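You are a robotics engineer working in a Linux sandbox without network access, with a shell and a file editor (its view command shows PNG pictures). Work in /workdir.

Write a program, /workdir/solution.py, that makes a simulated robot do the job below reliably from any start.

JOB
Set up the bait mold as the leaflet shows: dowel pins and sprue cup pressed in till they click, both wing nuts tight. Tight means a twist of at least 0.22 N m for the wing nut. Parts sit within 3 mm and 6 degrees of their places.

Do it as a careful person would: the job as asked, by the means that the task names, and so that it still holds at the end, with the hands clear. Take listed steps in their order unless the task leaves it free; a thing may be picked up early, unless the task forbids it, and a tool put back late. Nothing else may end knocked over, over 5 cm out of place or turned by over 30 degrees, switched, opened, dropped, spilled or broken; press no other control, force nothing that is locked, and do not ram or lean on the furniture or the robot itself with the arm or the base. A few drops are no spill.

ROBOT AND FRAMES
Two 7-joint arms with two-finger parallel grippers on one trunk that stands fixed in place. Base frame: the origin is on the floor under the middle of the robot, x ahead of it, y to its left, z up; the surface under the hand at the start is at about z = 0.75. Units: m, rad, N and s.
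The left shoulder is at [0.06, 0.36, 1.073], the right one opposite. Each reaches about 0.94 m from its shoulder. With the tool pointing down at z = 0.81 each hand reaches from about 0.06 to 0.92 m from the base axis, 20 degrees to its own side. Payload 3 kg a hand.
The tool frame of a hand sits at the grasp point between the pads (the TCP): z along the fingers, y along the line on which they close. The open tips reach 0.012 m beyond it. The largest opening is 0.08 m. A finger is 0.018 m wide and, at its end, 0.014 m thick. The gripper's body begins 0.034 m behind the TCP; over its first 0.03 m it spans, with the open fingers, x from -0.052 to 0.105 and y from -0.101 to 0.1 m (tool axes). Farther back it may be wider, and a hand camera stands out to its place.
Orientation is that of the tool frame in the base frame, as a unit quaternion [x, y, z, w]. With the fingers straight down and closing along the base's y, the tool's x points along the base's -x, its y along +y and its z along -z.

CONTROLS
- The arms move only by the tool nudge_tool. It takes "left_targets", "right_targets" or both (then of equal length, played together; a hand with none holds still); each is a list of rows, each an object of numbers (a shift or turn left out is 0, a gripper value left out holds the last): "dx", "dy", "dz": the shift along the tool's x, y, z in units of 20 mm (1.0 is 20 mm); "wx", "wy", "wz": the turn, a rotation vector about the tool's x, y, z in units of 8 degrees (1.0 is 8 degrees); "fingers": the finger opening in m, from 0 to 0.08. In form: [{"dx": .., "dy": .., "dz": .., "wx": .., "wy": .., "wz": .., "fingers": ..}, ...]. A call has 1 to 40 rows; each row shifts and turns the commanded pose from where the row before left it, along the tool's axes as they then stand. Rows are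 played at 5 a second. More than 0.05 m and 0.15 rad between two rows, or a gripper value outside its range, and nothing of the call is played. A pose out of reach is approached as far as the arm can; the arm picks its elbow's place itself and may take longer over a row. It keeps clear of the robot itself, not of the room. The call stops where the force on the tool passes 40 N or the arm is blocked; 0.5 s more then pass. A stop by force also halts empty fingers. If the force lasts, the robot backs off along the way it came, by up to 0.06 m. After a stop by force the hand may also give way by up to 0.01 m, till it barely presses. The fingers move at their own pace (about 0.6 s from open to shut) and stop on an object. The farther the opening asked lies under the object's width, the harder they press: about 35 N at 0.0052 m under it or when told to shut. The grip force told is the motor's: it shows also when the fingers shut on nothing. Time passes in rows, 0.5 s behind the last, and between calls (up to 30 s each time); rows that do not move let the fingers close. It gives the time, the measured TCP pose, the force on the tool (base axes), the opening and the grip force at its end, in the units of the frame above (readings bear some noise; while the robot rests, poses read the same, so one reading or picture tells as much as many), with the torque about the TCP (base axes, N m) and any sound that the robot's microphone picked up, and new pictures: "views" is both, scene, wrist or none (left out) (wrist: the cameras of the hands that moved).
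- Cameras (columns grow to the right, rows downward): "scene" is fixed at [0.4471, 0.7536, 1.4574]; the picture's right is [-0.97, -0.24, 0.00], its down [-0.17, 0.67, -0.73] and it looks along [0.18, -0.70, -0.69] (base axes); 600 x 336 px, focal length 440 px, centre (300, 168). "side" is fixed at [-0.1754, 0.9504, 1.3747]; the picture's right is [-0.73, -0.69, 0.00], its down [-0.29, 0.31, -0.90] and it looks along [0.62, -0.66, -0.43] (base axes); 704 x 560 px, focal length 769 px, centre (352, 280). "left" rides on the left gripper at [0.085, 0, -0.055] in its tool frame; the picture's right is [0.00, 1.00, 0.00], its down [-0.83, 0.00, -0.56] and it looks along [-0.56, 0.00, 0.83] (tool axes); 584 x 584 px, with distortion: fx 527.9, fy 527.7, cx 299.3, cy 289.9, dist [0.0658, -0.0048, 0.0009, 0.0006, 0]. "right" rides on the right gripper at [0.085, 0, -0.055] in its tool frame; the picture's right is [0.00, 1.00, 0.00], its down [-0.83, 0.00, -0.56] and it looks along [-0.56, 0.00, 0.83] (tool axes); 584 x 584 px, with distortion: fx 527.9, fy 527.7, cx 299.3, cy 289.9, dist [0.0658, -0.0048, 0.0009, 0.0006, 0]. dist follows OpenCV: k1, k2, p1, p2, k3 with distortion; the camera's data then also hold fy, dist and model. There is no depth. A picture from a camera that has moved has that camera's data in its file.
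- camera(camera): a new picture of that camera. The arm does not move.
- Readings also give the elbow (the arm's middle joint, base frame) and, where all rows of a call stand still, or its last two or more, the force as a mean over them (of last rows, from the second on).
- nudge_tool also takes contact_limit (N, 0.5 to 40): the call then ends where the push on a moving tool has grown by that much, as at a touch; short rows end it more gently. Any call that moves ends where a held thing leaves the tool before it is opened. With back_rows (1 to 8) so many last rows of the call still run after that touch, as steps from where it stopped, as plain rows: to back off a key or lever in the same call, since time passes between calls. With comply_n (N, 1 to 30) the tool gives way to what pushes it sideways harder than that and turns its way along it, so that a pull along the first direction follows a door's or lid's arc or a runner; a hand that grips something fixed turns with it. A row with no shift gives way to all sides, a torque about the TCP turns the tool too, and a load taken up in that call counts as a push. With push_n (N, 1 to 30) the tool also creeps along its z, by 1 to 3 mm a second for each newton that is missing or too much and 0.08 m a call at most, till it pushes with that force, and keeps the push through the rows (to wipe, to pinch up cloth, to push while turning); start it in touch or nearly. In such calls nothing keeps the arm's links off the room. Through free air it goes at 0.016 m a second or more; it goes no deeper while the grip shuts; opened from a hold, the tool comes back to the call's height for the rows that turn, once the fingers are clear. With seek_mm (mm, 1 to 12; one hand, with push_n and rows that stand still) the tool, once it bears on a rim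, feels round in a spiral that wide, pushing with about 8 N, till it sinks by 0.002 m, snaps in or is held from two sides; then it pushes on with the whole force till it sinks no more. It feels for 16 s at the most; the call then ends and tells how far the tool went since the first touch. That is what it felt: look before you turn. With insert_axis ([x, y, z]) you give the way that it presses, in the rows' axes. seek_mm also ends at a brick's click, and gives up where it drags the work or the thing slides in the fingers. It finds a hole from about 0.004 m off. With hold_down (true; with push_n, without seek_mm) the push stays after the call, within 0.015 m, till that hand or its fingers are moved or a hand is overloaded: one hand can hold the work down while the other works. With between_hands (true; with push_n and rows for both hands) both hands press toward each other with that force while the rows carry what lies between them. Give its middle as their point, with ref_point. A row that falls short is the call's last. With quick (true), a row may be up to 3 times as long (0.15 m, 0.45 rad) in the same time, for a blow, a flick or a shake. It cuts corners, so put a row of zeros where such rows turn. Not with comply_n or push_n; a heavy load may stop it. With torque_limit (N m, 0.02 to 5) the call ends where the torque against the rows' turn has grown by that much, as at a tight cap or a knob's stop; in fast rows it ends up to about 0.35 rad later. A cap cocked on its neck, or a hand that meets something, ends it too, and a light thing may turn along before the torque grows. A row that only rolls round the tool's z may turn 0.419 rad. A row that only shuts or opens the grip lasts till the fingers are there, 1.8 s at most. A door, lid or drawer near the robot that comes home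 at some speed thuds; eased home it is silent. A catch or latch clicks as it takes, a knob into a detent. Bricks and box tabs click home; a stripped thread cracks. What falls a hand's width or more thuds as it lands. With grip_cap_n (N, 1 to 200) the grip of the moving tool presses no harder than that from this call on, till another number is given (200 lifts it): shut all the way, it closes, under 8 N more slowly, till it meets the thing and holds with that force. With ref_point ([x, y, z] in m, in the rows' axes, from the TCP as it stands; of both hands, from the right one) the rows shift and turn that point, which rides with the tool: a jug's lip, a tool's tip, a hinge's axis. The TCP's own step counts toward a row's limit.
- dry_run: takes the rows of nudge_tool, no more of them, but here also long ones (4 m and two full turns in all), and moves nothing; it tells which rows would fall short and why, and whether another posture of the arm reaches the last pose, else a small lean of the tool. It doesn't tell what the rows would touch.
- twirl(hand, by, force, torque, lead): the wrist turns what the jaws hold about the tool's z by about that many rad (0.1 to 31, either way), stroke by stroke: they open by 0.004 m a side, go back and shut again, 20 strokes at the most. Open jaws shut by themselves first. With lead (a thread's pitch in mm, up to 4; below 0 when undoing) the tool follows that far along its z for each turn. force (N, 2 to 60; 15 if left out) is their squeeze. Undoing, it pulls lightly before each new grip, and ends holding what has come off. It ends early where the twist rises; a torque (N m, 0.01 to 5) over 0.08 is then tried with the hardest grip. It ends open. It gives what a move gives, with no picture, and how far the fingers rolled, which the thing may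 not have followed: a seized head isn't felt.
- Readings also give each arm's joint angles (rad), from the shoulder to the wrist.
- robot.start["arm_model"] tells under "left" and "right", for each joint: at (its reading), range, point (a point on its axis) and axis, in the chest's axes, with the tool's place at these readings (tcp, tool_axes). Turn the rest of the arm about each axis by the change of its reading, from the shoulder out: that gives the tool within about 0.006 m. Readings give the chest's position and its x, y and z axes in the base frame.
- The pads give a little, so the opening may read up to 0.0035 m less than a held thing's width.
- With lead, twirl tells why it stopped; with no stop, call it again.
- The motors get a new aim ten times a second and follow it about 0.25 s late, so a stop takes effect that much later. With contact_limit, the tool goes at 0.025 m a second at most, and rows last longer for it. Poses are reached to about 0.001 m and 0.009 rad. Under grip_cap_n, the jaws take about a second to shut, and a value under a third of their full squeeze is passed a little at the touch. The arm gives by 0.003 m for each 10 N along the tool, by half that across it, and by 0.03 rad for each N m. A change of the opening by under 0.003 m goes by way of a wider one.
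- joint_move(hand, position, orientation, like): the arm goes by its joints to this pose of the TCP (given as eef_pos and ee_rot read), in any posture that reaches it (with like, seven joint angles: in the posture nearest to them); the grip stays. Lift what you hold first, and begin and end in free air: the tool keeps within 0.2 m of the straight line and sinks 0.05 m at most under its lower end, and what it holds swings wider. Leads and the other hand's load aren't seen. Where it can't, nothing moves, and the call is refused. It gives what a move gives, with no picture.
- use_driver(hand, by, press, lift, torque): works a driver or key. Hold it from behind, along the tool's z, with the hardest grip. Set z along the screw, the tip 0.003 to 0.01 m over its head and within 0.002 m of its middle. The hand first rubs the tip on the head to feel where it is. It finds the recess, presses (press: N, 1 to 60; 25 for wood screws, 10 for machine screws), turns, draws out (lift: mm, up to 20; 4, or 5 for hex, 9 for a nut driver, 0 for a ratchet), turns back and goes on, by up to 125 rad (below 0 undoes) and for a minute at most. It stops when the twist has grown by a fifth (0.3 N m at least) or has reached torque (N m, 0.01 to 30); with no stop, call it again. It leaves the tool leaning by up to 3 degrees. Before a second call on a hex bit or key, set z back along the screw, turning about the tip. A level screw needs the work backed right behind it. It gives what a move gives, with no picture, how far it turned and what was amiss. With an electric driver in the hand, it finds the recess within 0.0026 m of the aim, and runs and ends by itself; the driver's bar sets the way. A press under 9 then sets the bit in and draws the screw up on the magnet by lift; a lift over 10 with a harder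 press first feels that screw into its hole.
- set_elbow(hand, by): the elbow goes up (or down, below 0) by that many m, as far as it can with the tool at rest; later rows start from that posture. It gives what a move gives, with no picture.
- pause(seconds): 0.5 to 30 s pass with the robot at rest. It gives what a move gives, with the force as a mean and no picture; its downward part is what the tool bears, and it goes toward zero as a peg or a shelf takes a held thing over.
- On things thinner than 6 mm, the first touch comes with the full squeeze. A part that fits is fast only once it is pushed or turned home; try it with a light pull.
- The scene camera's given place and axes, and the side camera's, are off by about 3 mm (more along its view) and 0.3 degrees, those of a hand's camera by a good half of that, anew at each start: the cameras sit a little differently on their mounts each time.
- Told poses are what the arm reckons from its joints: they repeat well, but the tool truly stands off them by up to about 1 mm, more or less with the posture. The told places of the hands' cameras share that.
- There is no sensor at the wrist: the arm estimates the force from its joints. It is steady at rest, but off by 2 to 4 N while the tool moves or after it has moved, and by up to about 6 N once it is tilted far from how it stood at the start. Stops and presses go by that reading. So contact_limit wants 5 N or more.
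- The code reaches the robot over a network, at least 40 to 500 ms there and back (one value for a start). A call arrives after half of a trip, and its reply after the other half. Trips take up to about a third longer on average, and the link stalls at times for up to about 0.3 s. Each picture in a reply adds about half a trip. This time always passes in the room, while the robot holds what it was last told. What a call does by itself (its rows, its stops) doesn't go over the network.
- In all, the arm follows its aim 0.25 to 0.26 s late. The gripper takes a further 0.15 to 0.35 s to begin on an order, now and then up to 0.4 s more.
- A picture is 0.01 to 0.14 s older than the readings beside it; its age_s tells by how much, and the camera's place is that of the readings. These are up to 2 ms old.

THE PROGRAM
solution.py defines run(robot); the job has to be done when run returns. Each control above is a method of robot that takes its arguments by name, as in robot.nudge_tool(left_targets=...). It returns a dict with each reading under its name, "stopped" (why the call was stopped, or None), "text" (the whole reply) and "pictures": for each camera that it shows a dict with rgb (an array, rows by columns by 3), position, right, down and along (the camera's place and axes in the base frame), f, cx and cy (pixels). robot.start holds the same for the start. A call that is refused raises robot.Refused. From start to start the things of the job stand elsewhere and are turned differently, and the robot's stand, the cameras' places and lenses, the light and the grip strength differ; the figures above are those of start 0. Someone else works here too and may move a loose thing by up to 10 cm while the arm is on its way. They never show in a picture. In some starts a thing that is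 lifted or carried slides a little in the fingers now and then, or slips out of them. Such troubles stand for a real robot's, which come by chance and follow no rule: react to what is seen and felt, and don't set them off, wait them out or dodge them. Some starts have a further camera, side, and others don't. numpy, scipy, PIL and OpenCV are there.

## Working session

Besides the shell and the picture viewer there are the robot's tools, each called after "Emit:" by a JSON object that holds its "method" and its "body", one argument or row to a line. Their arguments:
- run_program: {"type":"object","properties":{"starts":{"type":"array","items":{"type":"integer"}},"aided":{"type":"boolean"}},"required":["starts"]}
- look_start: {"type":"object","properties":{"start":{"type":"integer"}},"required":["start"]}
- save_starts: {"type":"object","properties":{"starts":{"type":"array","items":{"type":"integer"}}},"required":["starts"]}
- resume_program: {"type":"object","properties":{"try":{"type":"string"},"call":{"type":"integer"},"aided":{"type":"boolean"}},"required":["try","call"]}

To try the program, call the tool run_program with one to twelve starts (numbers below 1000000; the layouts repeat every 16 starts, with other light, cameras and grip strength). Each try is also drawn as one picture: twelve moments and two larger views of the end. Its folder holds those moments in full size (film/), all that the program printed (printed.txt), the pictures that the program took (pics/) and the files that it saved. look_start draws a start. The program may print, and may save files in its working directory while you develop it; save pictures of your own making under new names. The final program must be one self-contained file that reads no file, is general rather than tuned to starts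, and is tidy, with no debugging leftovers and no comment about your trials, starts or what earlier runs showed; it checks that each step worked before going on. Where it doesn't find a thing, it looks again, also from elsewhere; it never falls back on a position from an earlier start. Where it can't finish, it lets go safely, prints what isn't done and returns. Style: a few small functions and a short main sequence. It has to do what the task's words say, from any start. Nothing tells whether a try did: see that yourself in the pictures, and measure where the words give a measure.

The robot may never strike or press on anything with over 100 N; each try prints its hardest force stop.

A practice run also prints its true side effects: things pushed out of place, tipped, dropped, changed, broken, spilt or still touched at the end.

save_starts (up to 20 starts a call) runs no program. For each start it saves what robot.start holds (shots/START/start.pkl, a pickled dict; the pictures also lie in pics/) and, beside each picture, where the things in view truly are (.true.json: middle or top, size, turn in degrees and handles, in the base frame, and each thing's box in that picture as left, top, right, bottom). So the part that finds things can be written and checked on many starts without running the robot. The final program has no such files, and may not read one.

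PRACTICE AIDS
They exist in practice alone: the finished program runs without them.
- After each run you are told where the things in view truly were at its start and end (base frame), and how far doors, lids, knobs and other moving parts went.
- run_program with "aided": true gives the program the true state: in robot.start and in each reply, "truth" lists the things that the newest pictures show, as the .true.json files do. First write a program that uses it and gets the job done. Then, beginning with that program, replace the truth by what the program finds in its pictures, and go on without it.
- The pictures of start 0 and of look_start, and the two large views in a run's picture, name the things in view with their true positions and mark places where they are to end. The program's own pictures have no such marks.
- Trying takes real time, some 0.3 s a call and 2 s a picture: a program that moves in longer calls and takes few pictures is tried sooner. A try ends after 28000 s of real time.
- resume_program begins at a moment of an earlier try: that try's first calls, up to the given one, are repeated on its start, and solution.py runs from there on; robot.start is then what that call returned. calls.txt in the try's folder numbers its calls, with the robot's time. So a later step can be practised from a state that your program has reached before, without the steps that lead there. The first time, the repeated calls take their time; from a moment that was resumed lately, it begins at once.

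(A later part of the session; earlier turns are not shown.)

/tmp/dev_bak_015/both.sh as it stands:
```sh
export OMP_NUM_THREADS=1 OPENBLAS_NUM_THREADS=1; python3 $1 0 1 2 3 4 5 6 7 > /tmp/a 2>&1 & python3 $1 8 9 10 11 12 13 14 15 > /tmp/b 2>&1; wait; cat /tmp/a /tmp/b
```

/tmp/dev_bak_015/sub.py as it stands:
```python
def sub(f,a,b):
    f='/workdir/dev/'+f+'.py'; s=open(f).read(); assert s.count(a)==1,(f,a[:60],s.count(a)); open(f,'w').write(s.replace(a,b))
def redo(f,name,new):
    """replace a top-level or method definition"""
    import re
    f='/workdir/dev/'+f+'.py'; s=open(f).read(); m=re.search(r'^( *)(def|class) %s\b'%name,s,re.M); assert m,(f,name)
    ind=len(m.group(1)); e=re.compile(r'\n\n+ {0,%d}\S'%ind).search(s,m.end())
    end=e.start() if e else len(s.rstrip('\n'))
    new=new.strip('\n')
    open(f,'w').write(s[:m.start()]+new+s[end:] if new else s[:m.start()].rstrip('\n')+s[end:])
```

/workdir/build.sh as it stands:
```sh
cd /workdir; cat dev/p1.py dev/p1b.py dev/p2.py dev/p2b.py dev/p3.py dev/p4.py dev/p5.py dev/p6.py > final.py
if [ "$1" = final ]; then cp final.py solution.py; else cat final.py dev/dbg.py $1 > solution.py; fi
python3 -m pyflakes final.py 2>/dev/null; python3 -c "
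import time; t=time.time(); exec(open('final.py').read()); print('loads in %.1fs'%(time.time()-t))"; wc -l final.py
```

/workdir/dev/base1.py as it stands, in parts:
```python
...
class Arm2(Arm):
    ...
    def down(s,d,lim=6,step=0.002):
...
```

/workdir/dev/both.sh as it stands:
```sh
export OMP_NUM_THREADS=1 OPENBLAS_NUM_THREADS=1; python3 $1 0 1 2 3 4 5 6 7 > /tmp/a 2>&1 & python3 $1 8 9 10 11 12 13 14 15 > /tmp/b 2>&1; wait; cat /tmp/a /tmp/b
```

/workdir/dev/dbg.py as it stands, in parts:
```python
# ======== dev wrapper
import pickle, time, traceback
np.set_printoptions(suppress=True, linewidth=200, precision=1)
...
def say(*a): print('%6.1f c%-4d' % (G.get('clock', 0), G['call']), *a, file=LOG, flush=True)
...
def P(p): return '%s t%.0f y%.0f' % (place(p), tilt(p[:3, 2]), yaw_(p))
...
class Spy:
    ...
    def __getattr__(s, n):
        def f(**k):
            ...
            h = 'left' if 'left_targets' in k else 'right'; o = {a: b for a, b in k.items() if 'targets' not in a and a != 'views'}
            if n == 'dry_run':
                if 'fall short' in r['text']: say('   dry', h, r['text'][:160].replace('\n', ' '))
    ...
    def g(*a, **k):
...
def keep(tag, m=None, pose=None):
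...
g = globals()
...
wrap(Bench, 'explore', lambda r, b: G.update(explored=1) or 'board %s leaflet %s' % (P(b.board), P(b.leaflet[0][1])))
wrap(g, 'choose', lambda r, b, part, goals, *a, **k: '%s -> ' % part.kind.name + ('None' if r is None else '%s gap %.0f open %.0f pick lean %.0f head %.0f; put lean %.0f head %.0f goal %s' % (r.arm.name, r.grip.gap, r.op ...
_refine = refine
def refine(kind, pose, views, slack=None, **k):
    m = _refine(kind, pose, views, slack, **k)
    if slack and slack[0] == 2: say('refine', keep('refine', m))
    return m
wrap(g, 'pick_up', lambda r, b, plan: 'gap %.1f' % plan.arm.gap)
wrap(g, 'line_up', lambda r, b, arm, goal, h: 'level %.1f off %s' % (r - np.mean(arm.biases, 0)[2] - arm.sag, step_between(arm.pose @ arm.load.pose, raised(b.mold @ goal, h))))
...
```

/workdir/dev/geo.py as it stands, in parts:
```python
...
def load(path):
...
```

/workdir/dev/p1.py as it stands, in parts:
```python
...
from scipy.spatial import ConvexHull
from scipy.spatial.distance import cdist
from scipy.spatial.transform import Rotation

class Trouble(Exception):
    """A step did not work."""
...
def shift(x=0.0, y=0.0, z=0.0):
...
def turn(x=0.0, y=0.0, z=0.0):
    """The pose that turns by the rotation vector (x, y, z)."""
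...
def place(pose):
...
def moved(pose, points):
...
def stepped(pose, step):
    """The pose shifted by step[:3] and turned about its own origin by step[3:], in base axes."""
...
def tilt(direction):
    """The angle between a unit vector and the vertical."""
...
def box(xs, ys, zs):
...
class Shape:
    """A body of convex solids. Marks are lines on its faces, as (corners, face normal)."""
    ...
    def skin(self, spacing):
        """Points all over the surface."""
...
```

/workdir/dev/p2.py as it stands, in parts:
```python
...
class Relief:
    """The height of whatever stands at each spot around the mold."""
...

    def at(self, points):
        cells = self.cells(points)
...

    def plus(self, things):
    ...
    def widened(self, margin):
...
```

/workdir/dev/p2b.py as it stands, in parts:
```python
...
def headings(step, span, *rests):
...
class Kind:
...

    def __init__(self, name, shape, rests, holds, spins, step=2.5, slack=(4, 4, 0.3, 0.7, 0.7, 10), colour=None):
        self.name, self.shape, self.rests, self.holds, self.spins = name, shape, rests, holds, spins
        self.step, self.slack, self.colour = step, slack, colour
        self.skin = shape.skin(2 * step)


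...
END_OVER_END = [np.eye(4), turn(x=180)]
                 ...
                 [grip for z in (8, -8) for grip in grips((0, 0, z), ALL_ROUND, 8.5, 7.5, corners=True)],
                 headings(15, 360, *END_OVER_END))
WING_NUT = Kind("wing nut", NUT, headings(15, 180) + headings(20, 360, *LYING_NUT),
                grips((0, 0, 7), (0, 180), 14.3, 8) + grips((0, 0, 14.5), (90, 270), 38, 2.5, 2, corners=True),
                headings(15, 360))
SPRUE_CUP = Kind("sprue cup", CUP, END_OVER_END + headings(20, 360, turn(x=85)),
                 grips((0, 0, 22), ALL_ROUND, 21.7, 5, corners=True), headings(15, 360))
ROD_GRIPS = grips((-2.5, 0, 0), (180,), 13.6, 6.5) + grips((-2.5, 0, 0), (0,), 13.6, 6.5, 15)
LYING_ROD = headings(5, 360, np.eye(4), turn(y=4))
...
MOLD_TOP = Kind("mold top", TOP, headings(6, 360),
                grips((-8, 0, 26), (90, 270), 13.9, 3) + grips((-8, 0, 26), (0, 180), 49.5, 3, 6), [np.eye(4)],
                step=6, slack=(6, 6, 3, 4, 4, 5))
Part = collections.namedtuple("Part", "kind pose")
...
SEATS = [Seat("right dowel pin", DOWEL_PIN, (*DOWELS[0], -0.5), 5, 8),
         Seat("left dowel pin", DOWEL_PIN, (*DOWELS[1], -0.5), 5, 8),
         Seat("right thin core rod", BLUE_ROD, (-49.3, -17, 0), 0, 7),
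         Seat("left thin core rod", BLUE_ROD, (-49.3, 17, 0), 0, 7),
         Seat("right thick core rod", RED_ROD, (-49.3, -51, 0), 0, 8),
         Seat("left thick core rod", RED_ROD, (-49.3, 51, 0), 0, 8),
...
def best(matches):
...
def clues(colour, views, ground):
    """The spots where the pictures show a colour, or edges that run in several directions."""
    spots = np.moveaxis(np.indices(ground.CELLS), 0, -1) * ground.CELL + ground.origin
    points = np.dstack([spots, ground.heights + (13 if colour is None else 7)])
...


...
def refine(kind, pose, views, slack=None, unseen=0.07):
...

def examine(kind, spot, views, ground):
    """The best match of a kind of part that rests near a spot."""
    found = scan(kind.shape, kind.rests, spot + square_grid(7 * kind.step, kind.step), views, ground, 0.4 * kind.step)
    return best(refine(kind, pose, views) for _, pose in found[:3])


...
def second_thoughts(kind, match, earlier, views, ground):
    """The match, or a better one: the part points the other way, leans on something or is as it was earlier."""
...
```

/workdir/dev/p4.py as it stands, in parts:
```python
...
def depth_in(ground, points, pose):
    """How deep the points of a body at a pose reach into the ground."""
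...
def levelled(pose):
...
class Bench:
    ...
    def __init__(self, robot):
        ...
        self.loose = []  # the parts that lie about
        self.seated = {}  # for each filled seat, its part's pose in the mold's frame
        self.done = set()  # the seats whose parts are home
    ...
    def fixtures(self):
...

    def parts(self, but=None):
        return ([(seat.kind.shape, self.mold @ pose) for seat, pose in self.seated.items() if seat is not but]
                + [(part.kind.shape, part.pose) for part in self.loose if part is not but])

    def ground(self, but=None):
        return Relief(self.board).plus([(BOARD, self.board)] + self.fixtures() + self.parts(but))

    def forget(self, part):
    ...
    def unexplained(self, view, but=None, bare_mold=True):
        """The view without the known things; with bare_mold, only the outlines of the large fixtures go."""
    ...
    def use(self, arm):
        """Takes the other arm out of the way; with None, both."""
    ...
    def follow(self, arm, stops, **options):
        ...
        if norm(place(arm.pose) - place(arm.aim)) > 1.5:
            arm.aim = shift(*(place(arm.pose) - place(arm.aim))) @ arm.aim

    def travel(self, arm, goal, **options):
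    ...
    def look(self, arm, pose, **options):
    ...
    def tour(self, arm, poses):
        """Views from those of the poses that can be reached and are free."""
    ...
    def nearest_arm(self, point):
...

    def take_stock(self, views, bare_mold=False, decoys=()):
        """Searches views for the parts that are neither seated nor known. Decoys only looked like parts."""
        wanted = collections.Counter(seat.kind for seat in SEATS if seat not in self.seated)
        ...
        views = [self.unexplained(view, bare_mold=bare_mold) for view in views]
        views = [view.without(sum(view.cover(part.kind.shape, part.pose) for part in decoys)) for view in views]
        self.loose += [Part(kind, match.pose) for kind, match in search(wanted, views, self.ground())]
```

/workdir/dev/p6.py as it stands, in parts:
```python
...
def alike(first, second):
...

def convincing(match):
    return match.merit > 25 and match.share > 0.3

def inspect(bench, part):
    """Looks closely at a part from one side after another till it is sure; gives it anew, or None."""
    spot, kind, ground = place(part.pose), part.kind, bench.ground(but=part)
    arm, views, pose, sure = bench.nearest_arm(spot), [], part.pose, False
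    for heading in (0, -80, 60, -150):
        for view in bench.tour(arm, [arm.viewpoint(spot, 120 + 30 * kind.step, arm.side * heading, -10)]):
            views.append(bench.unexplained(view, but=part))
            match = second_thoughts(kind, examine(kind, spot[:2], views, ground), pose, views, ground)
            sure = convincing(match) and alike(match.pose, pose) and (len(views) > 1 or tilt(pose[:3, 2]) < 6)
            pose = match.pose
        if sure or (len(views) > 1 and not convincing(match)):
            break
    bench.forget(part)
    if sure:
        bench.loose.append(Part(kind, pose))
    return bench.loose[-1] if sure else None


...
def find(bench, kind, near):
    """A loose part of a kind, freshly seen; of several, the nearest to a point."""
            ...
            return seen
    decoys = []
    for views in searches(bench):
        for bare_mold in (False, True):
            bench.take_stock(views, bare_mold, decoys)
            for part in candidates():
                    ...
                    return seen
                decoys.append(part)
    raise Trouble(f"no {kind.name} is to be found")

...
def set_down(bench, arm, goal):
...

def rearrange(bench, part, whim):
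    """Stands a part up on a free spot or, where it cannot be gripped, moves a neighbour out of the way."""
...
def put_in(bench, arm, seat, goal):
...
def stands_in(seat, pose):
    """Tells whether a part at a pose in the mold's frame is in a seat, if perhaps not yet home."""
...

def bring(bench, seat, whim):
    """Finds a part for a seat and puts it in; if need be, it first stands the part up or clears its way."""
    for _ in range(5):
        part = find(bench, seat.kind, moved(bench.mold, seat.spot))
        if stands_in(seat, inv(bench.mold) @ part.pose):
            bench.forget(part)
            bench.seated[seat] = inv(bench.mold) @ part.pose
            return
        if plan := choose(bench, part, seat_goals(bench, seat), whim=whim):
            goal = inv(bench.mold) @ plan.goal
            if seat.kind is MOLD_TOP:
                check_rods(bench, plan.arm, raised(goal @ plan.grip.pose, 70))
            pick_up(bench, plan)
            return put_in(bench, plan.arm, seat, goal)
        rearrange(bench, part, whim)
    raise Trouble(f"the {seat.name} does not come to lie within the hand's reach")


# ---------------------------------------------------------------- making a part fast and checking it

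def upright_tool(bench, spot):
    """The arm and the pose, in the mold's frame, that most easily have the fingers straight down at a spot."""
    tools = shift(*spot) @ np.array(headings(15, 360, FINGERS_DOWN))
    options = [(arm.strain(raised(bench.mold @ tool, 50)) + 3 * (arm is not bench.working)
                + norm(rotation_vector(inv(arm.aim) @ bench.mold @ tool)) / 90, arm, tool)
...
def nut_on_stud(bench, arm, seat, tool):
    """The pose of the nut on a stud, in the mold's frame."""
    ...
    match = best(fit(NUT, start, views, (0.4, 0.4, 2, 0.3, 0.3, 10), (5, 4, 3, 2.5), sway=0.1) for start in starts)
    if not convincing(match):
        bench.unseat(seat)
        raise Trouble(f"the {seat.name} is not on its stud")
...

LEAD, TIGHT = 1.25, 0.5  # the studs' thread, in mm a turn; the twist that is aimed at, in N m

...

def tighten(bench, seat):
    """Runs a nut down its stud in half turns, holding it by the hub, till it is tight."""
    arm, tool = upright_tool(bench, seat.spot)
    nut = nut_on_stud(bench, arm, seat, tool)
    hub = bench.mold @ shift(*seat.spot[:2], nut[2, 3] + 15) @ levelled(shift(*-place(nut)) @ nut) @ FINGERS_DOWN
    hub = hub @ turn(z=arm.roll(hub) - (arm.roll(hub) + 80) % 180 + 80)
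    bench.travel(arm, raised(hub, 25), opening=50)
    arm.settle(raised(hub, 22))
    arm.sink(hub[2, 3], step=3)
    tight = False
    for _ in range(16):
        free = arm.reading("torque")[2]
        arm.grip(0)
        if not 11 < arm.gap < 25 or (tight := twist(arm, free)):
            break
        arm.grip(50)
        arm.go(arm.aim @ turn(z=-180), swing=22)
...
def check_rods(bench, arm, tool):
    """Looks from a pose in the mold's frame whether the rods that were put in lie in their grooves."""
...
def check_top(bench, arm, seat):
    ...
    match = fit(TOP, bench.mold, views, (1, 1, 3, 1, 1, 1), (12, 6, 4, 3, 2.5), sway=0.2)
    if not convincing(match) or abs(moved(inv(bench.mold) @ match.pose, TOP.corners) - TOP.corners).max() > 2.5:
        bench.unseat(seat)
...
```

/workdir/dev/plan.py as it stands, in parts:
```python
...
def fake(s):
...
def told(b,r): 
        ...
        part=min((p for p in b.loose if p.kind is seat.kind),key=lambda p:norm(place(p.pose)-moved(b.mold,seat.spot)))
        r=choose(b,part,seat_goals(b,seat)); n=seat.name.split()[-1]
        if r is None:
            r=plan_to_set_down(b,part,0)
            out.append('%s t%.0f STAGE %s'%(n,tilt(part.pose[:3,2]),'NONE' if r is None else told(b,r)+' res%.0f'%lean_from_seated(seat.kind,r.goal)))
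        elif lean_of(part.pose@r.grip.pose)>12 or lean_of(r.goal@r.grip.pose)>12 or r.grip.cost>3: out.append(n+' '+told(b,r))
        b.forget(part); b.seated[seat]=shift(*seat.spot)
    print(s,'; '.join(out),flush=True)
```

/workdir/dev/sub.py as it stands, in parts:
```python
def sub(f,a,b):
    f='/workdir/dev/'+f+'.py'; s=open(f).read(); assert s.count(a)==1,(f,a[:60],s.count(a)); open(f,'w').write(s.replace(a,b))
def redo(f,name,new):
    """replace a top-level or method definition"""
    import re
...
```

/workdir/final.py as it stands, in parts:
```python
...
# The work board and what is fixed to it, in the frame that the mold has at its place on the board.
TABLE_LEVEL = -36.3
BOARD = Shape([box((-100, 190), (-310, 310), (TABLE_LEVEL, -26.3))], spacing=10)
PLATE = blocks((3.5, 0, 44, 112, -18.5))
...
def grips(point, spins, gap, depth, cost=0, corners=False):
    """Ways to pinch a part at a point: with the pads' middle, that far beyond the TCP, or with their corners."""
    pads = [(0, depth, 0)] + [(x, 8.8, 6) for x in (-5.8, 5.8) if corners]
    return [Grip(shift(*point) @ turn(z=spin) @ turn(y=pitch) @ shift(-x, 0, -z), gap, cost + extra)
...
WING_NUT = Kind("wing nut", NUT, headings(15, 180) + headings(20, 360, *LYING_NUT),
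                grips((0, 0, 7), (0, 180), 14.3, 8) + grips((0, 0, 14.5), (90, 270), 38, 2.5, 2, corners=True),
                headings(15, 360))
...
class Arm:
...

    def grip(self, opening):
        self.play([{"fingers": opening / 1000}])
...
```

```bash
cd /workdir; cat > dev/p5.py <<'EOF'
# ---------------------------------------------------------------- choosing a grip

# goal: the part's pose where it is let go; seat: the one it goes into there, if any
Plan = collections.namedtuple("Plan", "arm part grip opening goal seat", defaults=[None])
RELEASE = 6  # how far the fingers open to let a part go


def free_grips(part, ground):
    """The grips that fit among a part's neighbours, as (grip, opening, cost)."""
    reliefs = [(ground.widened(6), 18, 0), (ground.widened(2), 9, 3)]
    for grip in part.kind.holds:
        pose = part.pose @ grip.pose
        if lean_of(pose) < 52 and abs(pose[2, 1]) < 0.45:
            for relief, room, cost in reliefs:
                if depth_in(relief, hand_points(grip.gap, grip.gap + room), pose) < 0:
                    yield grip, grip.gap + room, grip.cost + cost + 20 * abs(pose[2, 1])
                    break


def choose(bench, part, ground, goals, costs, most_lean, whim):
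    """The easiest plan to take a part to one of the goals, or None. With whim, less easy ones have a chance."""
    holds = list(free_grips(part, ground))
    if not holds or not goals:
        return None
    tools = np.array([grip.pose for grip, _, _ in holds])
    picks, puts = part.pose @ tools, np.array(goals)[None] @ tools[:, None]
    lowest = functools.reduce(np.minimum, (puts[..., 2, :] @ [*corner, 1] for corner in WRIST.corners))
    costs = np.where((lean_of(puts) > most_lean) | (lowest < bench.board[2, 3] + BOARD_LEVEL), np.inf, costs)
    likes = np.array([cost for _, _, cost in holds]) + whim * np.random.rand(len(holds))
    totals = np.array([(likes + arm.strain(picks) + arm.strain(raised(picks, 60)) + 3 * (arm is not bench.working))[:, None]
                       + arm.strain(puts) + arm.strain(raised(puts, 60)) + costs for arm in bench.arms])
    refusals = 0
    for index in np.argsort(totals, None)[:min(np.isfinite(totals).sum(), 40000)]:
        side, hold, goal = np.unravel_index(index, totals.shape)
        arm, (grip, opening, _), pick, put = bench.arms[side], holds[hold], picks[hold], puts[hold, goal]
        if np.isfinite(totals[side, hold, goal]) and depth_in(ground, hand_points(grip.gap, grip.gap + RELEASE), put) < 0:
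            bench.use(arm)
            if not arm.could_go(raised(pick, 60), pick):
                totals[side, hold] = np.inf
            elif arm.could_go(raised(pick, 60), raised(put, 60), put):
                return Plan(arm, part, grip, opening, goals[goal])
            refusals += 1
            if refusals > 60:
                break
    return None


def plan_to_seat(bench, part, ground, seat, whim):
    goals = [bench.mold @ raised(shift(*seat.spot), seat.loose) @ spin for spin in seat.kind.spins]
    plan = choose(bench, part, ground, goals, 0, 35, whim)
    return plan and plan._replace(seat=seat)


def free_spots(bench, part, count=3):
    """Bare places on the work board, far from other things and from the seats, and near the mold."""
    ground = bench.ground(part).plus((seat.kind.shape, bench.mold @ shift(*seat.spot)) for seat in SEATS)
    level = bench.board[2, 3] + BOARD_LEVEL
    room = cv2.distanceTransform((abs(ground.heights - level) < 1).astype(np.uint8), cv2.DIST_L2, 5) * ground.CELL
    spots = ground.spots()
    merit = np.minimum(room, 45) - norm(spots - place(bench.mold)[:2], axis=2) / 15 - 1000 * (room < 22)
    merit[norm(spots - place(part.pose)[:2], axis=2) < 30] -= 20
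    for _ in range(count):
        spot = spots[np.unravel_index(merit.argmax(), merit.shape)]
        merit[norm(spots - spot, axis=2) < 70] = -2000
        yield np.r_[spot, level]


def lean_from_seated(kind, pose):
    return min(tilt((pose @ inv(spin))[:3, 2]) for spin in kind.spins[::24])


def plan_to_set_down(bench, part, ground, whim):
    """A plan to put a part on a free spot: as nearly upright as the hand can turn it, or else as it lies."""
    kind, now = part.kind, lean_from_seated(part.kind, part.pose)
    leans = [(lean_from_seated(kind, turned), turned) for turned in (turn(x=x) for x in np.arange(0, 360, 2.5))]
    options = [(1.5 * lean, turned) for lean, turned in leans if lean <= np.clip(now - 55, 1, kind.topples)]
    options.append((100, shift(*-place(part.pose)) @ part.pose))
    others, goals, costs = bench.ground(part).widened(6), [], []
    for spot, (cost, turned) in itertools.product(free_spots(bench, part), options):
        for goal in headings(15, 360, raised(turned, -moved(turned, kind.skin)[:, 2].min())):
            if depth_in(others, kind.skin, shift(*spot) @ goal) < 1:
                goals.append(shift(*spot) @ goal)
                costs.append(cost)
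    return choose(bench, part, ground, goals, np.array(costs), 66, whim)


def in_the_way(bench, plan):
    """A loose part that the hand or the carried part would touch, or None."""
    part, grip = plan.part, plan.grip
    points = np.vstack([moved(part.pose @ grip.pose, hand_points(grip.gap, plan.opening)), moved(plan.goal, part.kind.skin),
                        moved(plan.goal @ grip.pose, hand_points(grip.gap, grip.gap + RELEASE))])
    for other in bench.loose:
        relief = Relief(bench.board, -100).plus([(other.kind.shape, other.pose)]).widened(2)
        if other is not part and depth_in(relief, points, np.eye(4)) > 0:
            return other
    return None


def plan_for(bench, part, seat, whim):
    """A plan that takes a part to its seat or at least to a better place, if need be through other loose parts."""
    grounds = bench.ground(part), bench.ground(*bench.loose)
    plans = itertools.chain((plan_to_seat(bench, part, ground, seat, whim) for ground in grounds if seat),
                            (plan_to_set_down(bench, part, ground, whim) for ground in grounds))
    for plan in filter(None, plans):
        return plan
    raise Trouble(f"there is no way to take hold of the {part.kind.name}")


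EOF
cat > /tmp/e.py <<'EOF'
exec(open('/workdir/dev/sub.py').read())
sub('p1','from scipy.spatial.distance import cdist\n','')
sub('p1b','''TABLE_LEVEL = -36.3
BOARD = Shape([box((-100, 190), (-310, 310), (TABLE_LEVEL, -26.3))]''','''TABLE_LEVEL, BOARD_LEVEL = -36.3, -26.3
BOARD = Shape([box((-100, 190), (-310, 310), (TABLE_LEVEL, BOARD_LEVEL))]''')
sub('p2','''    def at(self, points):''','''    def spots(self):
        return np.moveaxis(np.indices(self.CELLS), 0, -1) * self.CELL + self.origin

    def at(self, points):''')
sub('p2b','np.moveaxis(np.indices(ground.CELLS), 0, -1) * ground.CELL + ground.origin','ground.spots()')
sub('p2b','''    def __init__(self, name, shape, rests, holds, spins, step=2.5, slack=(4, 4, 0.3, 0.7, 0.7, 10), colour=None):''',
'''    def __init__(self, name, shape, rests, holds, spins, topples=1, step=2.5, slack=(4, 4, 0.3, 0.7, 0.7, 10), colour=None):''')
sub('p2b','''        self.step, self.slack, self.colour''','''        self.topples = topples  # the lean from which it no longer stands up by itself
        self.step, self.slack, self.colour''')
sub('p2b','headings(15, 360, *END_OVER_END))','headings(15, 360, *END_OVER_END), topples=18)')
sub('p2b','''                headings(15, 360))
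SPRUE''','''                headings(15, 360), topples=45)
SPRUE''')
sub('p2b','corners=True), headings(15, 360))\nROD','corners=True), headings(15, 360), topples=15)\nROD')
s=open('/workdir/dev/p2b.py').read().replace('(-49.3,','(-48.7,'); open('/workdir/dev/p2b.py','w').write(s)
sub('p2b','for _, pose in found[:3])','for _, pose in found[:tries])')
sub('p2b','def examine(kind, spot, views, ground):','def examine(kind, spot, views, ground, tries=3):')
# bench
sub('p4','''    def parts(self, but=None):
        return ([(seat.kind.shape, self.mold @ pose) for seat, pose in self.seated.items() if seat is not but]
                + [(part.kind.shape, part.pose) for part in self.loose if part is not but])

    def ground(self, but=None):
        return Relief(self.board).plus([(BOARD, self.board)] + self.fixtures() + self.parts(but))''','''    def parts(self, *but):
        return ([(seat.kind.shape, self.mold @ pose) for seat, pose in self.seated.items()]
                + [(part.kind.shape, part.pose) for part in self.loose if all(part is not other for other in but)])

    def ground(self, *but):
        """The relief of all known things, but for some loose parts."""
        return Relief(self.board).plus([(BOARD, self.board)] + self.fixtures() + self.parts(*but))''')
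sub('p4','''        self.seated = {}''','''        self.decoys = []  # what looked like a part and was none
        self.seated = {}''')
sub('p4','def take_stock(self, views, bare_mold=False, decoys=()):\n        """Searches views for the parts that are neither seated nor known. Decoys only looked like parts."""','def take_stock(self, views, bare_mold=False):\n        """Searches views for the parts that are neither seated nor known."""')
sub('p4','for part in decoys))','for part in self.decoys))')
sub('p4','''            arm.aim = shift(*(place(arm.pose) - place(arm.aim))) @ arm.aim''','''            arm.take_place()''')
sub('p3','''    def grip(self, opening):''','''    def take_place(self):
        """Counts further moves from the place where the tool truly is."""
        self.aim = shift(*(place(self.pose) - place(self.aim))) @ self.aim

    def grip(self, opening):''')
# skills
redo('p6','convincing','''
def convincing(kind, match):
    """Tells whether a match is to be believed; the outline of the rods' bright shafts is faint."""
    return match.merit > 25 and match.share > (0.3 if kind.colour is None else 0.24)
''')
redo('p6','inspect','''
def inspect(bench, part):
    """Looks closely at a part from one side after another till two views agree; gives it anew, or None."""
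    spot, kind, ground = place(part.pose), part.kind, bench.ground(part)
    arm, views, pose, sure = bench.nearest_arm(spot), [], part.pose, False
    for heading in (0, -80, 60, -150):
        for view in bench.tour(arm, [arm.viewpoint(spot, 120 + 30 * kind.step, arm.side * heading, -10)]):
            views.append(bench.unexplained(view, but=part))
            match = second_thoughts(kind, examine(kind, spot[:2], views, ground, 6), pose, views, ground)
            sure, pose = convincing(kind, match) and alike(match.pose, pose), match.pose
        if len(views) > 1 and (sure or not convincing(kind, match)):
            break
    bench.forget(part)
    if sure:
        bench.loose.append(Part(kind, pose))
    return bench.loose[-1] if sure else None
''')
sub('p6','''    decoys = []
    for views''','''    for views''')
sub('p6','bench.take_stock(views, bare_mold, decoys)','bench.take_stock(views, bare_mold)')
sub('p6','''                decoys.append(part)
''','''                bench.decoys.append(part)
    bench.decoys = []
''')
redo('p6','pick_up','''
def approach(bench, plan):
    """Brings the open hand over a part and makes sure that it is still there; gives it as it is seen now."""
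    arm, part, above = plan.arm, plan.part, raised(plan.part.pose @ plan.grip.pose, 45)
    views = [bench.unexplained(bench.look(arm, above, opening=plan.opening), but=part)]
    match = best(refine(part.kind, stepped(part.pose, [0, 0, 0, 0, 0, heading]), views, (2, 2, 0.1, 0.2, 0.2, 3), unseen=0)
                 for heading in (0, -4, 4))
    if convincing(part.kind, match) and alike(match.pose, part.pose):
        bench.forget(part)
        bench.loose.append(Part(part.kind, match.pose))
    elif (seen := inspect(bench, part)) and alike(seen.pose, part.pose):
        bench.loose[-1] = part
        bench.travel(arm, above)
    else:
        raise Trouble(f"the {part.kind.name} is not where it was")
    return bench.loose[-1]


def pick_up(bench, plan):
    arm, grip, part = plan.arm, plan.grip, approach(bench, plan)
    target = part.pose @ grip.pose
    arm.settle(raised(target, 30))
    if arm.sink(target[2, 3], step=3) > 2.5:
        arm.go(raised(target, 45))
        raise Trouble(f"the fingers met something above the {part.kind.name}")
    if arm.reply["stopped"]:
        arm.go(raised(arm.aim, 0.7))
    miss = place(inv(arm.pose) @ target) * [1, 0, 1]
    arm.grip(0)
    if abs(arm.gap - grip.gap) > 1.5 + grip.gap / 20:
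        if arm.gap < 3:
            bench.decoys.append(part)
        arm.grip(plan.opening)
        arm.go(raised(target, 45))
        raise Trouble(f"the fingers did not close on the {part.kind.name}")
    bench.forget(part)
    arm.load, arm.origin = Part(part.kind, shift(*miss) @ inv(grip.pose)), part.pose
    arm.go(raised(target, 30), step=10)
''')
sub('p6','''            bench.decoys.append(part)
        arm.grip(plan.opening)''','''            bench.forget(part)
            bench.decoys.append(part)
        arm.grip(plan.opening)''')
redo('p6','rearrange','')
redo('p6','bring','''
def bring(bench, seat, whim):
    """Finds a part for a seat and puts it in; if need be, it first stands the part up or clears its way."""
    for _ in range(6):
        part = find(bench, seat.kind, moved(bench.mold, seat.spot))
        if stands_in(seat, inv(bench.mold) @ part.pose):
            bench.forget(part)
            bench.seated[seat] = inv(bench.mold) @ part.pose
            return
        plan = plan_for(bench, part, seat, whim)
        if other := in_the_way(bench, plan):
            if not (other := inspect(bench, other)):
                continue
            plan = plan_to_set_down(bench, other, bench.ground(other), whim) or plan
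        goal = inv(bench.mold) @ plan.goal
        if plan.seat and seat.kind is MOLD_TOP:
            check_rods(bench, plan.arm, raised(goal @ plan.grip.pose, 70))
        pick_up(bench, plan)
        if plan.seat:
            put_in(bench, plan.arm, seat, goal)
            return
        set_down(bench, plan.arm, plan.goal)
    raise Trouble(f"the {seat.name} does not come to lie handily")
''')
sub('p6','''    if not convincing(match):
        bench.unseat''','''    if not convincing(WING_NUT, match):
        bench.unseat''')
sub('p6','if not convincing(match) or abs(moved','if not convincing(MOLD_TOP, match) or abs(moved')
sub('p6','LEAD, TIGHT = 1.25, 0.5  #','LEAD, TIGHT = 1.25, 0.6  #')
redo('p6','twist','''
def twist(arm, slack_torque):
    """Turns a gripped nut clockwise as far as the wrist likes to go; tells whether it became tight."""
    by = arm.roll(arm.aim) + 90
    if arm.go(arm.aim @ shift(z=LEAD * by / 360) @ turn(z=by), swing=12, torque_limit=0.35):
        return False
    for _ in range(8):
        arm.go(arm.aim @ turn(z=6), rest=3)
        if arm.reading("torque")[2] - slack_torque > TIGHT:
            return True
    return False


def run_down(arm, lowest):
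    """Screws the nut between the open fingers down in half turns; tells whether it became tight."""
    level, slack_torques = arm.pose[2, 3], []
    for _ in range(20):
        slack_torques.append(arm.reading("torque")[2])
        start = arm.roll(arm.aim)
        arm.grip(0)
        tight = arm.gap > 11 and twist(arm, np.mean(slack_torques))
        arm.grip(50)
        if tight:
            return True
        level = max(level - LEAD * (start - arm.roll(arm.aim)) / 360, lowest)
        arm.take_place()
        arm.go(raised(arm.aim, level - arm.aim[2, 3]) @ turn(z=-180 * (arm.roll(arm.aim) < -60)), swing=22)
    return False
''')
redo('p6','tighten','''
def tighten(bench, seat):
    """Takes a nut on its stud by the hub, with the wings across the fingers, and screws it tight."""
    arm, tool = upright_tool(bench, seat.spot)
    nut = nut_on_stud(bench, arm, seat, tool)
    hub = bench.mold @ shift(*seat.spot[:2], nut[2, 3] + 14.5) @ levelled(shift(*-place(nut)) @ nut) @ FINGERS_DOWN
    hub = hub @ turn(z=arm.roll(hub) - (arm.roll(hub) + 70) % 180 + 70)
    bench.travel(arm, raised(hub, 25), opening=50)
    arm.settle(raised(hub, 22))
    arm.sink(hub[2, 3], step=3)
    tight = run_down(arm, moved(bench.mold, seat.spot)[2] + 14.5)
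    arm.take_place()
    arm.go(raised(arm.aim, 30))
    if nut_on_stud(bench, arm, seat, tool)[2, 3] > seat.spot[2] + 2.5 or not tight:
        raise Trouble(f"the {seat.name} is not down and tight")
''')
sub('dbg',"lambda r, b, part, goals, *a, **k","lambda r, b, part, *a, **k")
sub('dbg',"if n == 'dry_run':","if n == 'nudge_tool' and abs(k[h + '_targets'][0].get('wz', 0) - .75) < .02 and k[h + '_targets'][-1] == {} and len(k[h + '_targets']) == 4: o = 'step'\n            if n == 'dry_run':")
sub('dbg',"_refine = refine\ndef refine(kind, pose, views, slack=None, **k):\n    m = _refine(kind, pose, views, slack, **k)\n    if slack and slack[0] == 2: say('refine', keep('refine', m))\n    return m\n",
"_best = best\ndef best(ms):\n    ms = list(ms); m = _best(ms)\n    if sys._getframe(1).f_code.co_name == 'approach': say('refine', keep('refine', m))\n    return m\nwrap(g, 'in_the_way', lambda r, *a: r and r.kind.name + ' ' + P(r.pose))\n")
sub('dbg','import pickle, time, traceback','import pickle, time, traceback, sys')
sub('plan',"""        r=choose(b,part,seat_goals(b,seat)); n=seat.name.split()[-1]
        if r is None:
            r=plan_to_set_down(b,part,0)
            out.append('%s t%.0f STAGE %s'%(n,tilt(part.pose[:3,2]),'NONE' if r is None else told(b,r)+' res%.0f'%lean_from_seated(seat.kind,r.goal)))
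        elif lean_of""","""        n=seat.name.split()[-1]
        for _ in range(4):
            try: r=plan_for(b,part,seat,0)
            except Trouble: out.append(n+' NONE'); r=None; break
            o=in_the_way(b,r)
            if o:
                r=plan_to_set_down(b,o,b.ground(o),0); out.append(n+' CLEAR %s '%o.kind.name+(told(b,r)+str(moved(inv(b.mold),place(r.goal))) if r else 'NONE'))
                if not r: break
                b.forget(o); b.loose.append(Part(o.kind,r.goal))
            elif r.seat: break
            else:
                res=lean_from_seated(seat.kind,r.goal); out.append('%s t%.0f STAGE %s res%.0f %s'%(n,tilt(part.pose[:3,2]),told(b,r),res,moved(inv(b.mold),place(r.goal))))
                b.forget(part); p=r.goal if res>46 else shift(*r.goal[:2,3],b.mold[2,3]-26.3-seat.kind.skin[:,2].min())
                part=Part(part.kind,p); b.loose.append(part)
        if r is None: pass
        elif lean_of""")
EOF
python3 /tmp/e.py; grep -n "but=" dev/p*.py; python3 - <<'EOF'
import pickle,numpy as np
L=pickle.load(open('/workdir/dev/lay15.pkl','rb')); T=np.eye(4); T[:3,3]=186.9,-181.3,-13.8
L['parts']=[(n,L['mold']@T if n=='dowel pin' and abs(p[2,2])<.5 else p) for n,p in L['parts']]; pickle.dump(L,open('/workdir/dev/lay15.pkl','wb'))
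EOF
bash build.sh; time bash dev/both.sh dev/plan.py
```

```text
dev/p4.py:49:    def unexplained(self, view, but=None, bare_mold=True):
dev/p6.py:18:            views.append(bench.unexplained(view, but=part))
dev/p6.py:63:    views = [bench.unexplained(bench.look(arm, above, opening=plan.opening), but=part)]
loads in 1.0s
1441 final.py
0 nut l g38 o56 L0/0 s542/539
1 top r g50 o68 L11/10 s685/556; nut NONE
2 rod CLEAR sprue cup l g22 o40 L0/0 s504/604[ 86.1 136.  -26.3]; nut l g38 o56 L0/0 s461/600; nut r g38 o56 L0/0 s546/659
3 nut r g38 o47 L15/15 s687/518
4 top r g50 o68 L21/20 s693/531; nut NONE
5 nut NONE
6 
7 top r g50 o68 L15/15 s691/565; cup r g22 o40 L15/15 s683/588
8 pin t90 STAGE l g8 o26 L20/20 s693/619 res90 [ 92.    0.1 -21.5]; pin t90 STAGE l g8 o26 L25/50 s609/636 res15 [  58.2 -155.9  -13.2]; nut t116 STAGE r g38 o47 L34/34 s706/577 res116 [  58.2 -155.9  -15.4]; nut t116 STAGE l g38 o47 L1/1 s687/612 res116 [ 91.9 114.1 -15.4]; nut t116 STAGE l g38 o56 L1/1 s612/596 res116 [ 79.8 142.1 -15.4]; nut t116 STAGE l g38 o56 L1/1 s606/617 res116 [ 91.9 114.1 -15.4]; nut l g38 o56 L1/1 s606/617
9 
10 top l g50 o68 L7/5 s684/647
11 pin t0 STAGE r g8 o18 L40/40 s710/611 res0 [  51.7 -220.1  -13.8]; top l g50 o68 L6/5 s696/623
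12 nut NONE
13 nut l g38 o56 L0/0 s569/439
14 
15 
real	0m24.952s
user	0m45.353s
sys	0m0.305s
```

```bash
cd /workdir; cat > /tmp/e.py <<'EOF'
exec(open('/workdir/dev/sub.py').read())
sub('p2b','[(x, 8.8, 6) for x in (-5.8, 5.8) if corners]','[(x, 9.8, 6) for x in (-6.8, 6.8) if corners]')
sub('p2b','''grips((0, 0, 7), (0, 180), 14.3, 8) + grips((0, 0, 14.5), (90, 270), 38, 2.5, 2, corners=True),''','''[grip for off in (0, -11, 11) for grip in grips((0, 0, 7), (2.5 * off, 180 + 2.5 * off), 14.3, 8, abs(off) / 3)
                 + grips((0, 0, 14.5), (90 + off, 270 + off), 38, 2.5, 2 + abs(off) / 3, corners=True)],''')
EOF
python3 /tmp/e.py; bash build.sh;  bash dev/both.sh dev/plan.py; cat > /tmp/t.py <<'EOF'
exec(open('/workdir/dev/plan.py').read())
b=fake(12); print(place(b.mold))
for p in b.loose:
    if p.kind is WING_NUT:
        H=list(free_grips(p,b.ground(p))); print(place(p.pose),p.pose[:3,0],len(H))
        for a in b.arms:
            L=sorted((float(a.stretch(p.pose@g.pose)),float(a.roll(p.pose@g.pose)),float(lean_of(p.pose@g.pose)),g.gap) for g,_,_ in H)[:5]; print(a.name,np.array(L))
EOF
python3 /tmp/t.py
```

```text
loads in 1.0s
1442 final.py
0 nut l g38 o56 L0/0 s541/540
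1 top r g50 o68 L11/10 s685/556; nut CLEAR sprue cup r g22 o40 L0/0 s508/651[  92.1 -114.   -26.3]; nut t98 STAGE r g38 o56 L48/31 s436/564 res20 [  58.1 -158.   -23.4]
2 rod CLEAR sprue cup l g22 o40 L0/0 s504/604[ 86.1 136.  -26.3]; nut l g14 o32 L0/0 s468/605; nut r g38 o56 L0/0 s547/658
3 nut r g38 o47 L15/15 s687/518
4 top r g50 o68 L21/20 s693/531; nut t98 STAGE r g38 o56 L48/28 s363/637 res23 [  92.  -114.   -23.1]
5 nut t98 STAGE r g38 o56 L48/31 s421/571 res20 [  91.9 -114.1  -23.4]
6 
7 top r g50 o68 L15/15 s691/565; cup r g22 o40 L15/15 s683/588
8 pin t90 STAGE l g8 o26 L20/20 s693/619 res90 [ 92.    0.1 -21.5]; pin t90 STAGE l g8 o26 L25/50 s609/636 res15 [  58.2 -155.9  -13.2]; nut t116 STAGE r g38 o56 L29/29 s712/582 res116 [  58.2 -155.9  -15.4]; nut t116 STAGE l g38 o47 L1/1 s686/611 res116 [ 91.9 114.1 -15.4]; nut t116 STAGE l g38 o56 L1/1 s621/607 res116 [ 79.8 142.1 -15.4]; nut t116 STAGE l g38 o56 L1/1 s607/617 res116 [ 91.9 114.1 -15.4]; nut l g38 o56 L1/1 s607/617
9 
10 top l g50 o68 L7/5 s684/647
11 pin t0 STAGE r g8 o18 L40/40 s710/611 res0 [  51.7 -220.1  -13.8]; top l g50 o68 L6/5 s696/623
12 nut l g14 o23 L30/30 s443/599
13 nut l g38 o56 L0/0 s569/440
14 
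15 
[637.9  51.  786. ]
[524.7   4.7 751.6] [1.  0.3 0. ] 113
right [[ 461.5   85.2   34.9   14.3]
 [ 465.2   85.3   29.9   14.3]
 [ 477.6 -167.9   25.4   38. ]
 [ 488.1 -156.8   30.4   38. ]
 [ 488.9 -168.1   15.4   38. ]]
left [[ 432.3 -160.4   39.6   38. ]
 [ 436.4 -160.3   34.6   38. ]
 [ 436.4   19.7   34.6   38. ]
 [ 438.2 -108.7   34.9   14.3]
 [ 442.2 -160.3   29.6   38. ]]
[ 817.4 -165.6  759.7] [ 0.7  0.7 -0. ] 268
right [[635.   83.2  50.   38. ]
 [637.5  83.3  45.   38. ]
 [640.  -45.1  19.9  14.3]
 [640.  134.9  19.9  14.3]
 [640.9  83.3  40.   38. ]]
left [[ 737.8 -137.5   50.    38. ]
 [ 737.8 -148.6   40.    38. ]
 [ 739.7 -137.5   45.    38. ]
 [ 740.8 -148.5   45.    38. ]
 [ 742.8 -159.8   40.    38. ]]
```

```bash
cd /workdir; cat > /tmp/t.py <<'EOF'
exec(open('/workdir/dev/plan.py').read())
b=fake(8)
nut=[p for p in b.loose if p.kind is WING_NUT and tilt(p.pose[:3,2])>50][0]; b.loose=[]
for seat in SEATS[:8]: b.seated[seat]=shift(*seat.spot)
R=turn(x=116); R=raised(R,-moved(R,WING_NUT.skin)[:,2].min()); print(moved(R,(0,0,14.5)),moved(R,(0,0,0)), 'seen roll',nut.pose[2,0], moved(shift(*-place(nut.pose))@nut.pose,WING_NUT.skin)[:,2].min())
for spot in ((58,-156),(92,-114),(120,0),(92,114),(140,180)):
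  out=[]
  for h in range(0,360,30):
    p=Part(WING_NUT,b.mold@shift(*spot,-26.3)@turn(z=h)@R); b.loose=[p]; g=b.ground(p)
    H=list(free_grips(p,g)); best_=min([float(lean_of(x.pose)) for x,_,_ in H]+[999])
    r=plan_to_set_down(b,p,g,0); out.append('%.0f>%.0f'%(best_,lean_from_seated(WING_NUT,r.goal)))
  print(spot,out)
EOF
python3 /tmp/t.py
```

```text
[  0.  -13.    4.6] [ 0.  0. 11.] seen roll 0.0006475689151545134 -10.870465267645917Traceback (most recent call last):
  File "/tmp/t.py", line 11, in <module>
    r=plan_to_set_down(b,p,g,0); out.append('%.0f>%.0f'%(best_,lean_from_seated(WING_NUT,r.goal)))
                                                                                         ^^^^^^
AttributeError: 'NoneType' object has no attribute 'goal'
```

```bash
cd /workdir; sed -i 's/lean_from_seated(WING_NUT,r.goal)))/lean_from_seated(WING_NUT,r.goal) if r else -1))/' /tmp/t.py; cat >> /tmp/t.py <<'EOF'
for g in WING_NUT.holds:
    pose=b.mold@shift(120,0,-26.3)@R@g.pose
    if g.gap>30 and abs(pose[2,1])<.01 and lean_of(pose)<55 and 0<heading_of(pose)%360<180:
        z=moved(pose,hand_points(38,47))[:,2]-b.mold[2,2+1]+26.3; i=z.argmin()
        if lean_of(g.pose)<100: print('%.0f'%lean_of(g.pose),'lean %.0f'%lean_of(pose),'cost',g.cost,'low %.1f'%z[i],hand_points(38,47)[i])
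EOF
python3 /tmp/t.py
```

```text
[  0.  -13.    4.6] [ 0.  0. 11.] seen roll 0.0006475689151545134 -10.870465267645917
(58, -156) ['65>116', '70>40', '70>116', '65>116', '80>116', '155>116', '100>116', '100>116', '105>116', '110>116', '999>-1', '65>38']
(92, -114) ['75>40', '75>40', '70>116', '65>116', '75>116', '999>-1', '150>-1', '110>116', '100>116', '100>116', '110>116', '999>-1']
(120, 0) ['110>116', '75>116', '75>116', '70>116', '75>116', '75>38', '110>116', '110>116', '110>116', '95>116', '110>116', '110>116']
(92, 114) ['110>116', '115>116', '75>116', '65>116', '65>116', '75>116', '75>43', '105>116', '110>116', '100>116', '100>116', '110>116']
(140, 180) ['75>45', '65>116', '70>116', '75>116', '65>116', '65>38', '75>32', '70>38', '70>116', '65>35', '75>45', '75>45']
65 lean 51 cost 2.0 low -54.5 [117. -33. -48.]
65 lean 51 cost 8.0 low -55.2 [117. -33. -48.]
65 lean 51 cost 8.0 low -44.6 [117. -33. -48.]
70 lean 46 cost 2.0 low -44.4 [117. -33. -48.]
70 lean 46 cost 8.0 low -44.3 [117. -33. -48.]
70 lean 46 cost 8.0 low -34.5 [117. -33. -48.]
75 lean 41 cost 2.0 low -34.0 [117. -33. -48.]
75 lean 41 cost 8.0 low -33.0 [117. -33. -48.]
75 lean 41 cost 8.0 low -24.0 [117. -33. -48.]
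80 lean 36 cost 2.0 low -23.3 [117. -33. -48.]
80 lean 36 cost 8.0 low -21.4 [117. -33. -48.]
80 lean 36 cost 8.0 low -13.4 [117. -33. -48.]
85 lean 31 cost 2.0 low -12.3 [117. -33. -48.]
85 lean 31 cost 8.0 low -9.6 [117. -33. -48.]
85 lean 31 cost 8.0 low -2.6 [117. -33. -48.]
90 lean 26 cost 2.0 low -7.8 [  9.  -37.5  12. ]
90 lean 26 cost 8.0 low -4.3 [  9.  -37.5  12. ]
90 lean 26 cost 8.0 low 1.7 [  9.  -37.5  12. ]
95 lean 21 cost 2.0 low -7.4 [  9.  -37.5  12. ]
95 lean 21 cost 8.0 low -3.1 [  9.  -37.5  12. ]
95 lean 21 cost 8.0 low 1.8 [  9.  -37.5  12. ]
100 lean 16 cost 2.0 low -7.0 [  9.  -37.5  12. ]
100 lean 16 cost 8.0 low -1.8 [  9.  -37.5  12. ]
100 lean 16 cost 8.0 low 1.9 [  9.  -37.5  12. ]
```

```bash
cd /workdir; cat > /tmp/e.py <<'EOF'
exec(open('/workdir/dev/sub.py').read())
sub('p5','def free_spots(bench, part, count=3):','def free_spots(bench, part, count=4):')
redo('p5','plan_to_set_down','''
def resting_goals(bench, part, turns, step):
    """The poses at which a part, turned in one of these ways, has room on a free spot."""
    skin, ground = part.kind.skin, bench.ground(part).widened(6)
    turns = headings(step, 360, *(raised(turned, -moved(turned, skin)[:, 2].min()) for turned in turns))
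    goals = (shift(*spot) @ turned for spot in free_spots(bench, part) for turned in turns)
    return [goal for goal in goals if depth_in(ground, skin, goal) < 1]


def least_lean(bench, part, ground):
    """How nearly upright a part could hang under a hand that points straight down."""
    return min((lean_from_seated(part.kind, FINGERS_DOWN @ inv(grip.pose)) for grip, _, _ in free_grips(part, ground)
                if min(arm.strain(part.pose @ grip.pose) for arm in bench.arms) < 14), default=180)


def plan_to_set_down(bench, part, ground, whim):
    """A plan to stand a part on a free spot or else to lay it there so that it can be stood up next."""
    kind = part.kind
    most = np.clip(lean_from_seated(kind, part.pose) - 55, 1, kind.topples)
    turns = [turned for turned in (turn(x=x) for x in np.arange(0, 360, 2.5)) if lean_from_seated(kind, turned) <= most]
    goals = resting_goals(bench, part, turns, 15)
    plan = choose(bench, part, ground, goals, [1.5 * lean_from_seated(kind, goal) for goal in goals], 66, whim)
    if plan or most == 1:
        return plan
    goals = resting_goals(bench, part, [shift(*-place(part.pose)) @ part.pose, turn(x=98), turn(x=-98)], 30)
    return choose(bench, part, ground, goals, [least_lean(bench, Part(kind, goal), ground) for goal in goals], 66, whim)
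''')
sub('p2b','topples=45','topples=36')
sub('p6','''    if arm.sink(target[2, 3], step=3) > 2.5:
        arm.go(raised(target, 45))
        raise Trouble(f"the fingers met something above the {part.kind.name}")
    if arm.reply["stopped"]:
        arm.go(raised(arm.aim, 0.7))
''','''    room = -depth_in(bench.ground(part), hand_points(grip.gap, plan.opening), target)
    if room < 2.5:  # the tips have to be so low that they feel for the ground
        arm.sink(target[2, 3] + 4, step=3)
    arm.sink(target[2, 3] - (room + 2.5 if room < 2.5 else 0), step=0.8 if room < 2.5 else 3)
    if arm.pose[2, 3] > target[2, 3] + 2.5:
        arm.go(raised(target, 45))
        raise Trouble(f"the fingers met something above the {part.kind.name}")
    if arm.reply["stopped"]:
        arm.go(raised(arm.aim, 0.7))
''')
sub('plan',"p=r.goal if res>46","p=r.goal if res>40")
EOF
python3 /tmp/e.py; bash build.sh; time python3 dev/plan.py 8 1 4 5
```

```text
loads in 0.9s
1458 final.py
8 pin t90 STAGE l g8 o26 L20/12 s693/600 res82 [ 91.9 114.1 -19.9]; pin t98 STAGE l g8 o26 L27/50 s594/635 res5 [  58.2 -155.9  -13.5]; nut t116 STAGE r g38 o56 L29/29 s712/582 res116 [  58.2 -155.9  -15.4]; nut t116 STAGE l g38 o47 L4/22 s682/565 res98 [ 79.8 184.1 -18. ]; nut t98 STAGE l g38 o56 L28/50 s635/674 res20 [  58.2 -155.9  -23.4]
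1 top r g50 o68 L11/10 s685/556; nut CLEAR sprue cup r g22 o40 L0/0 s508/651[  92.1 -114.   -26.3]; nut t98 STAGE r g38 o56 L48/31 s436/564 res20 [  58.1 -158.   -23.4]
4 top r g50 o68 L21/20 s693/531; nut t98 STAGE r g38 o56 L48/28 s363/637 res23 [  92.  -114.   -23.1]
5 nut t98 STAGE r g38 o56 L48/31 s421/571 res20 [  91.9 -114.1  -23.4]
real	1m32.296s
user	1m31.495s
sys	0m0.326s
```

```bash
cd /workdir; cat > /tmp/e.py <<'EOF'
exec(open('/workdir/dev/sub.py').read())
redo('p6','pick_up','''
def lower_around(bench, arm, part, target):
    """Lowers the open fingers round a part. Where the tips have to be very low, they feel for the ground."""
    level, room = target[2, 3], -depth_in(bench.ground(part), fingers(arm.gap, arm.gap).corners, target)
    arm.settle(raised(target, 30))
    if arm.sink(level + 4, step=3) < 2:
        arm.sink(level - (room + 2.5 if room < 2.5 else 0), step=1)
    if arm.pose[2, 3] > level + 2.5:
        arm.go(raised(target, 45))
        raise Trouble(f"the fingers met something above the {part.kind.name}")
    if arm.reply["stopped"]:
        arm.go(raised(arm.aim, 0.7))


def pick_up(bench, plan):
    arm, grip, part = plan.arm, plan.grip, approach(bench, plan)
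    target = part.pose @ grip.pose
    lower_around(bench, arm, part, target)
    miss = place(inv(arm.pose) @ target) * [1, 0, 1]
    arm.grip(0)
    if abs(arm.gap - grip.gap) > 1.5 + grip.gap / 20:
        if arm.gap < 3:
            bench.forget(part)
            bench.decoys.append(part)
        arm.grip(plan.opening)
        arm.go(raised(target, 45))
        raise Trouble(f"the fingers did not close on the {part.kind.name}")
    bench.forget(part)
    arm.load, arm.origin = Part(part.kind, shift(*miss) @ inv(grip.pose)), part.pose
    arm.go(raised(target, 30), step=10)
''')
EOF
python3 /tmp/e.py; bash build.sh
```

```text
loads in 0.9s
1462 final.py
```

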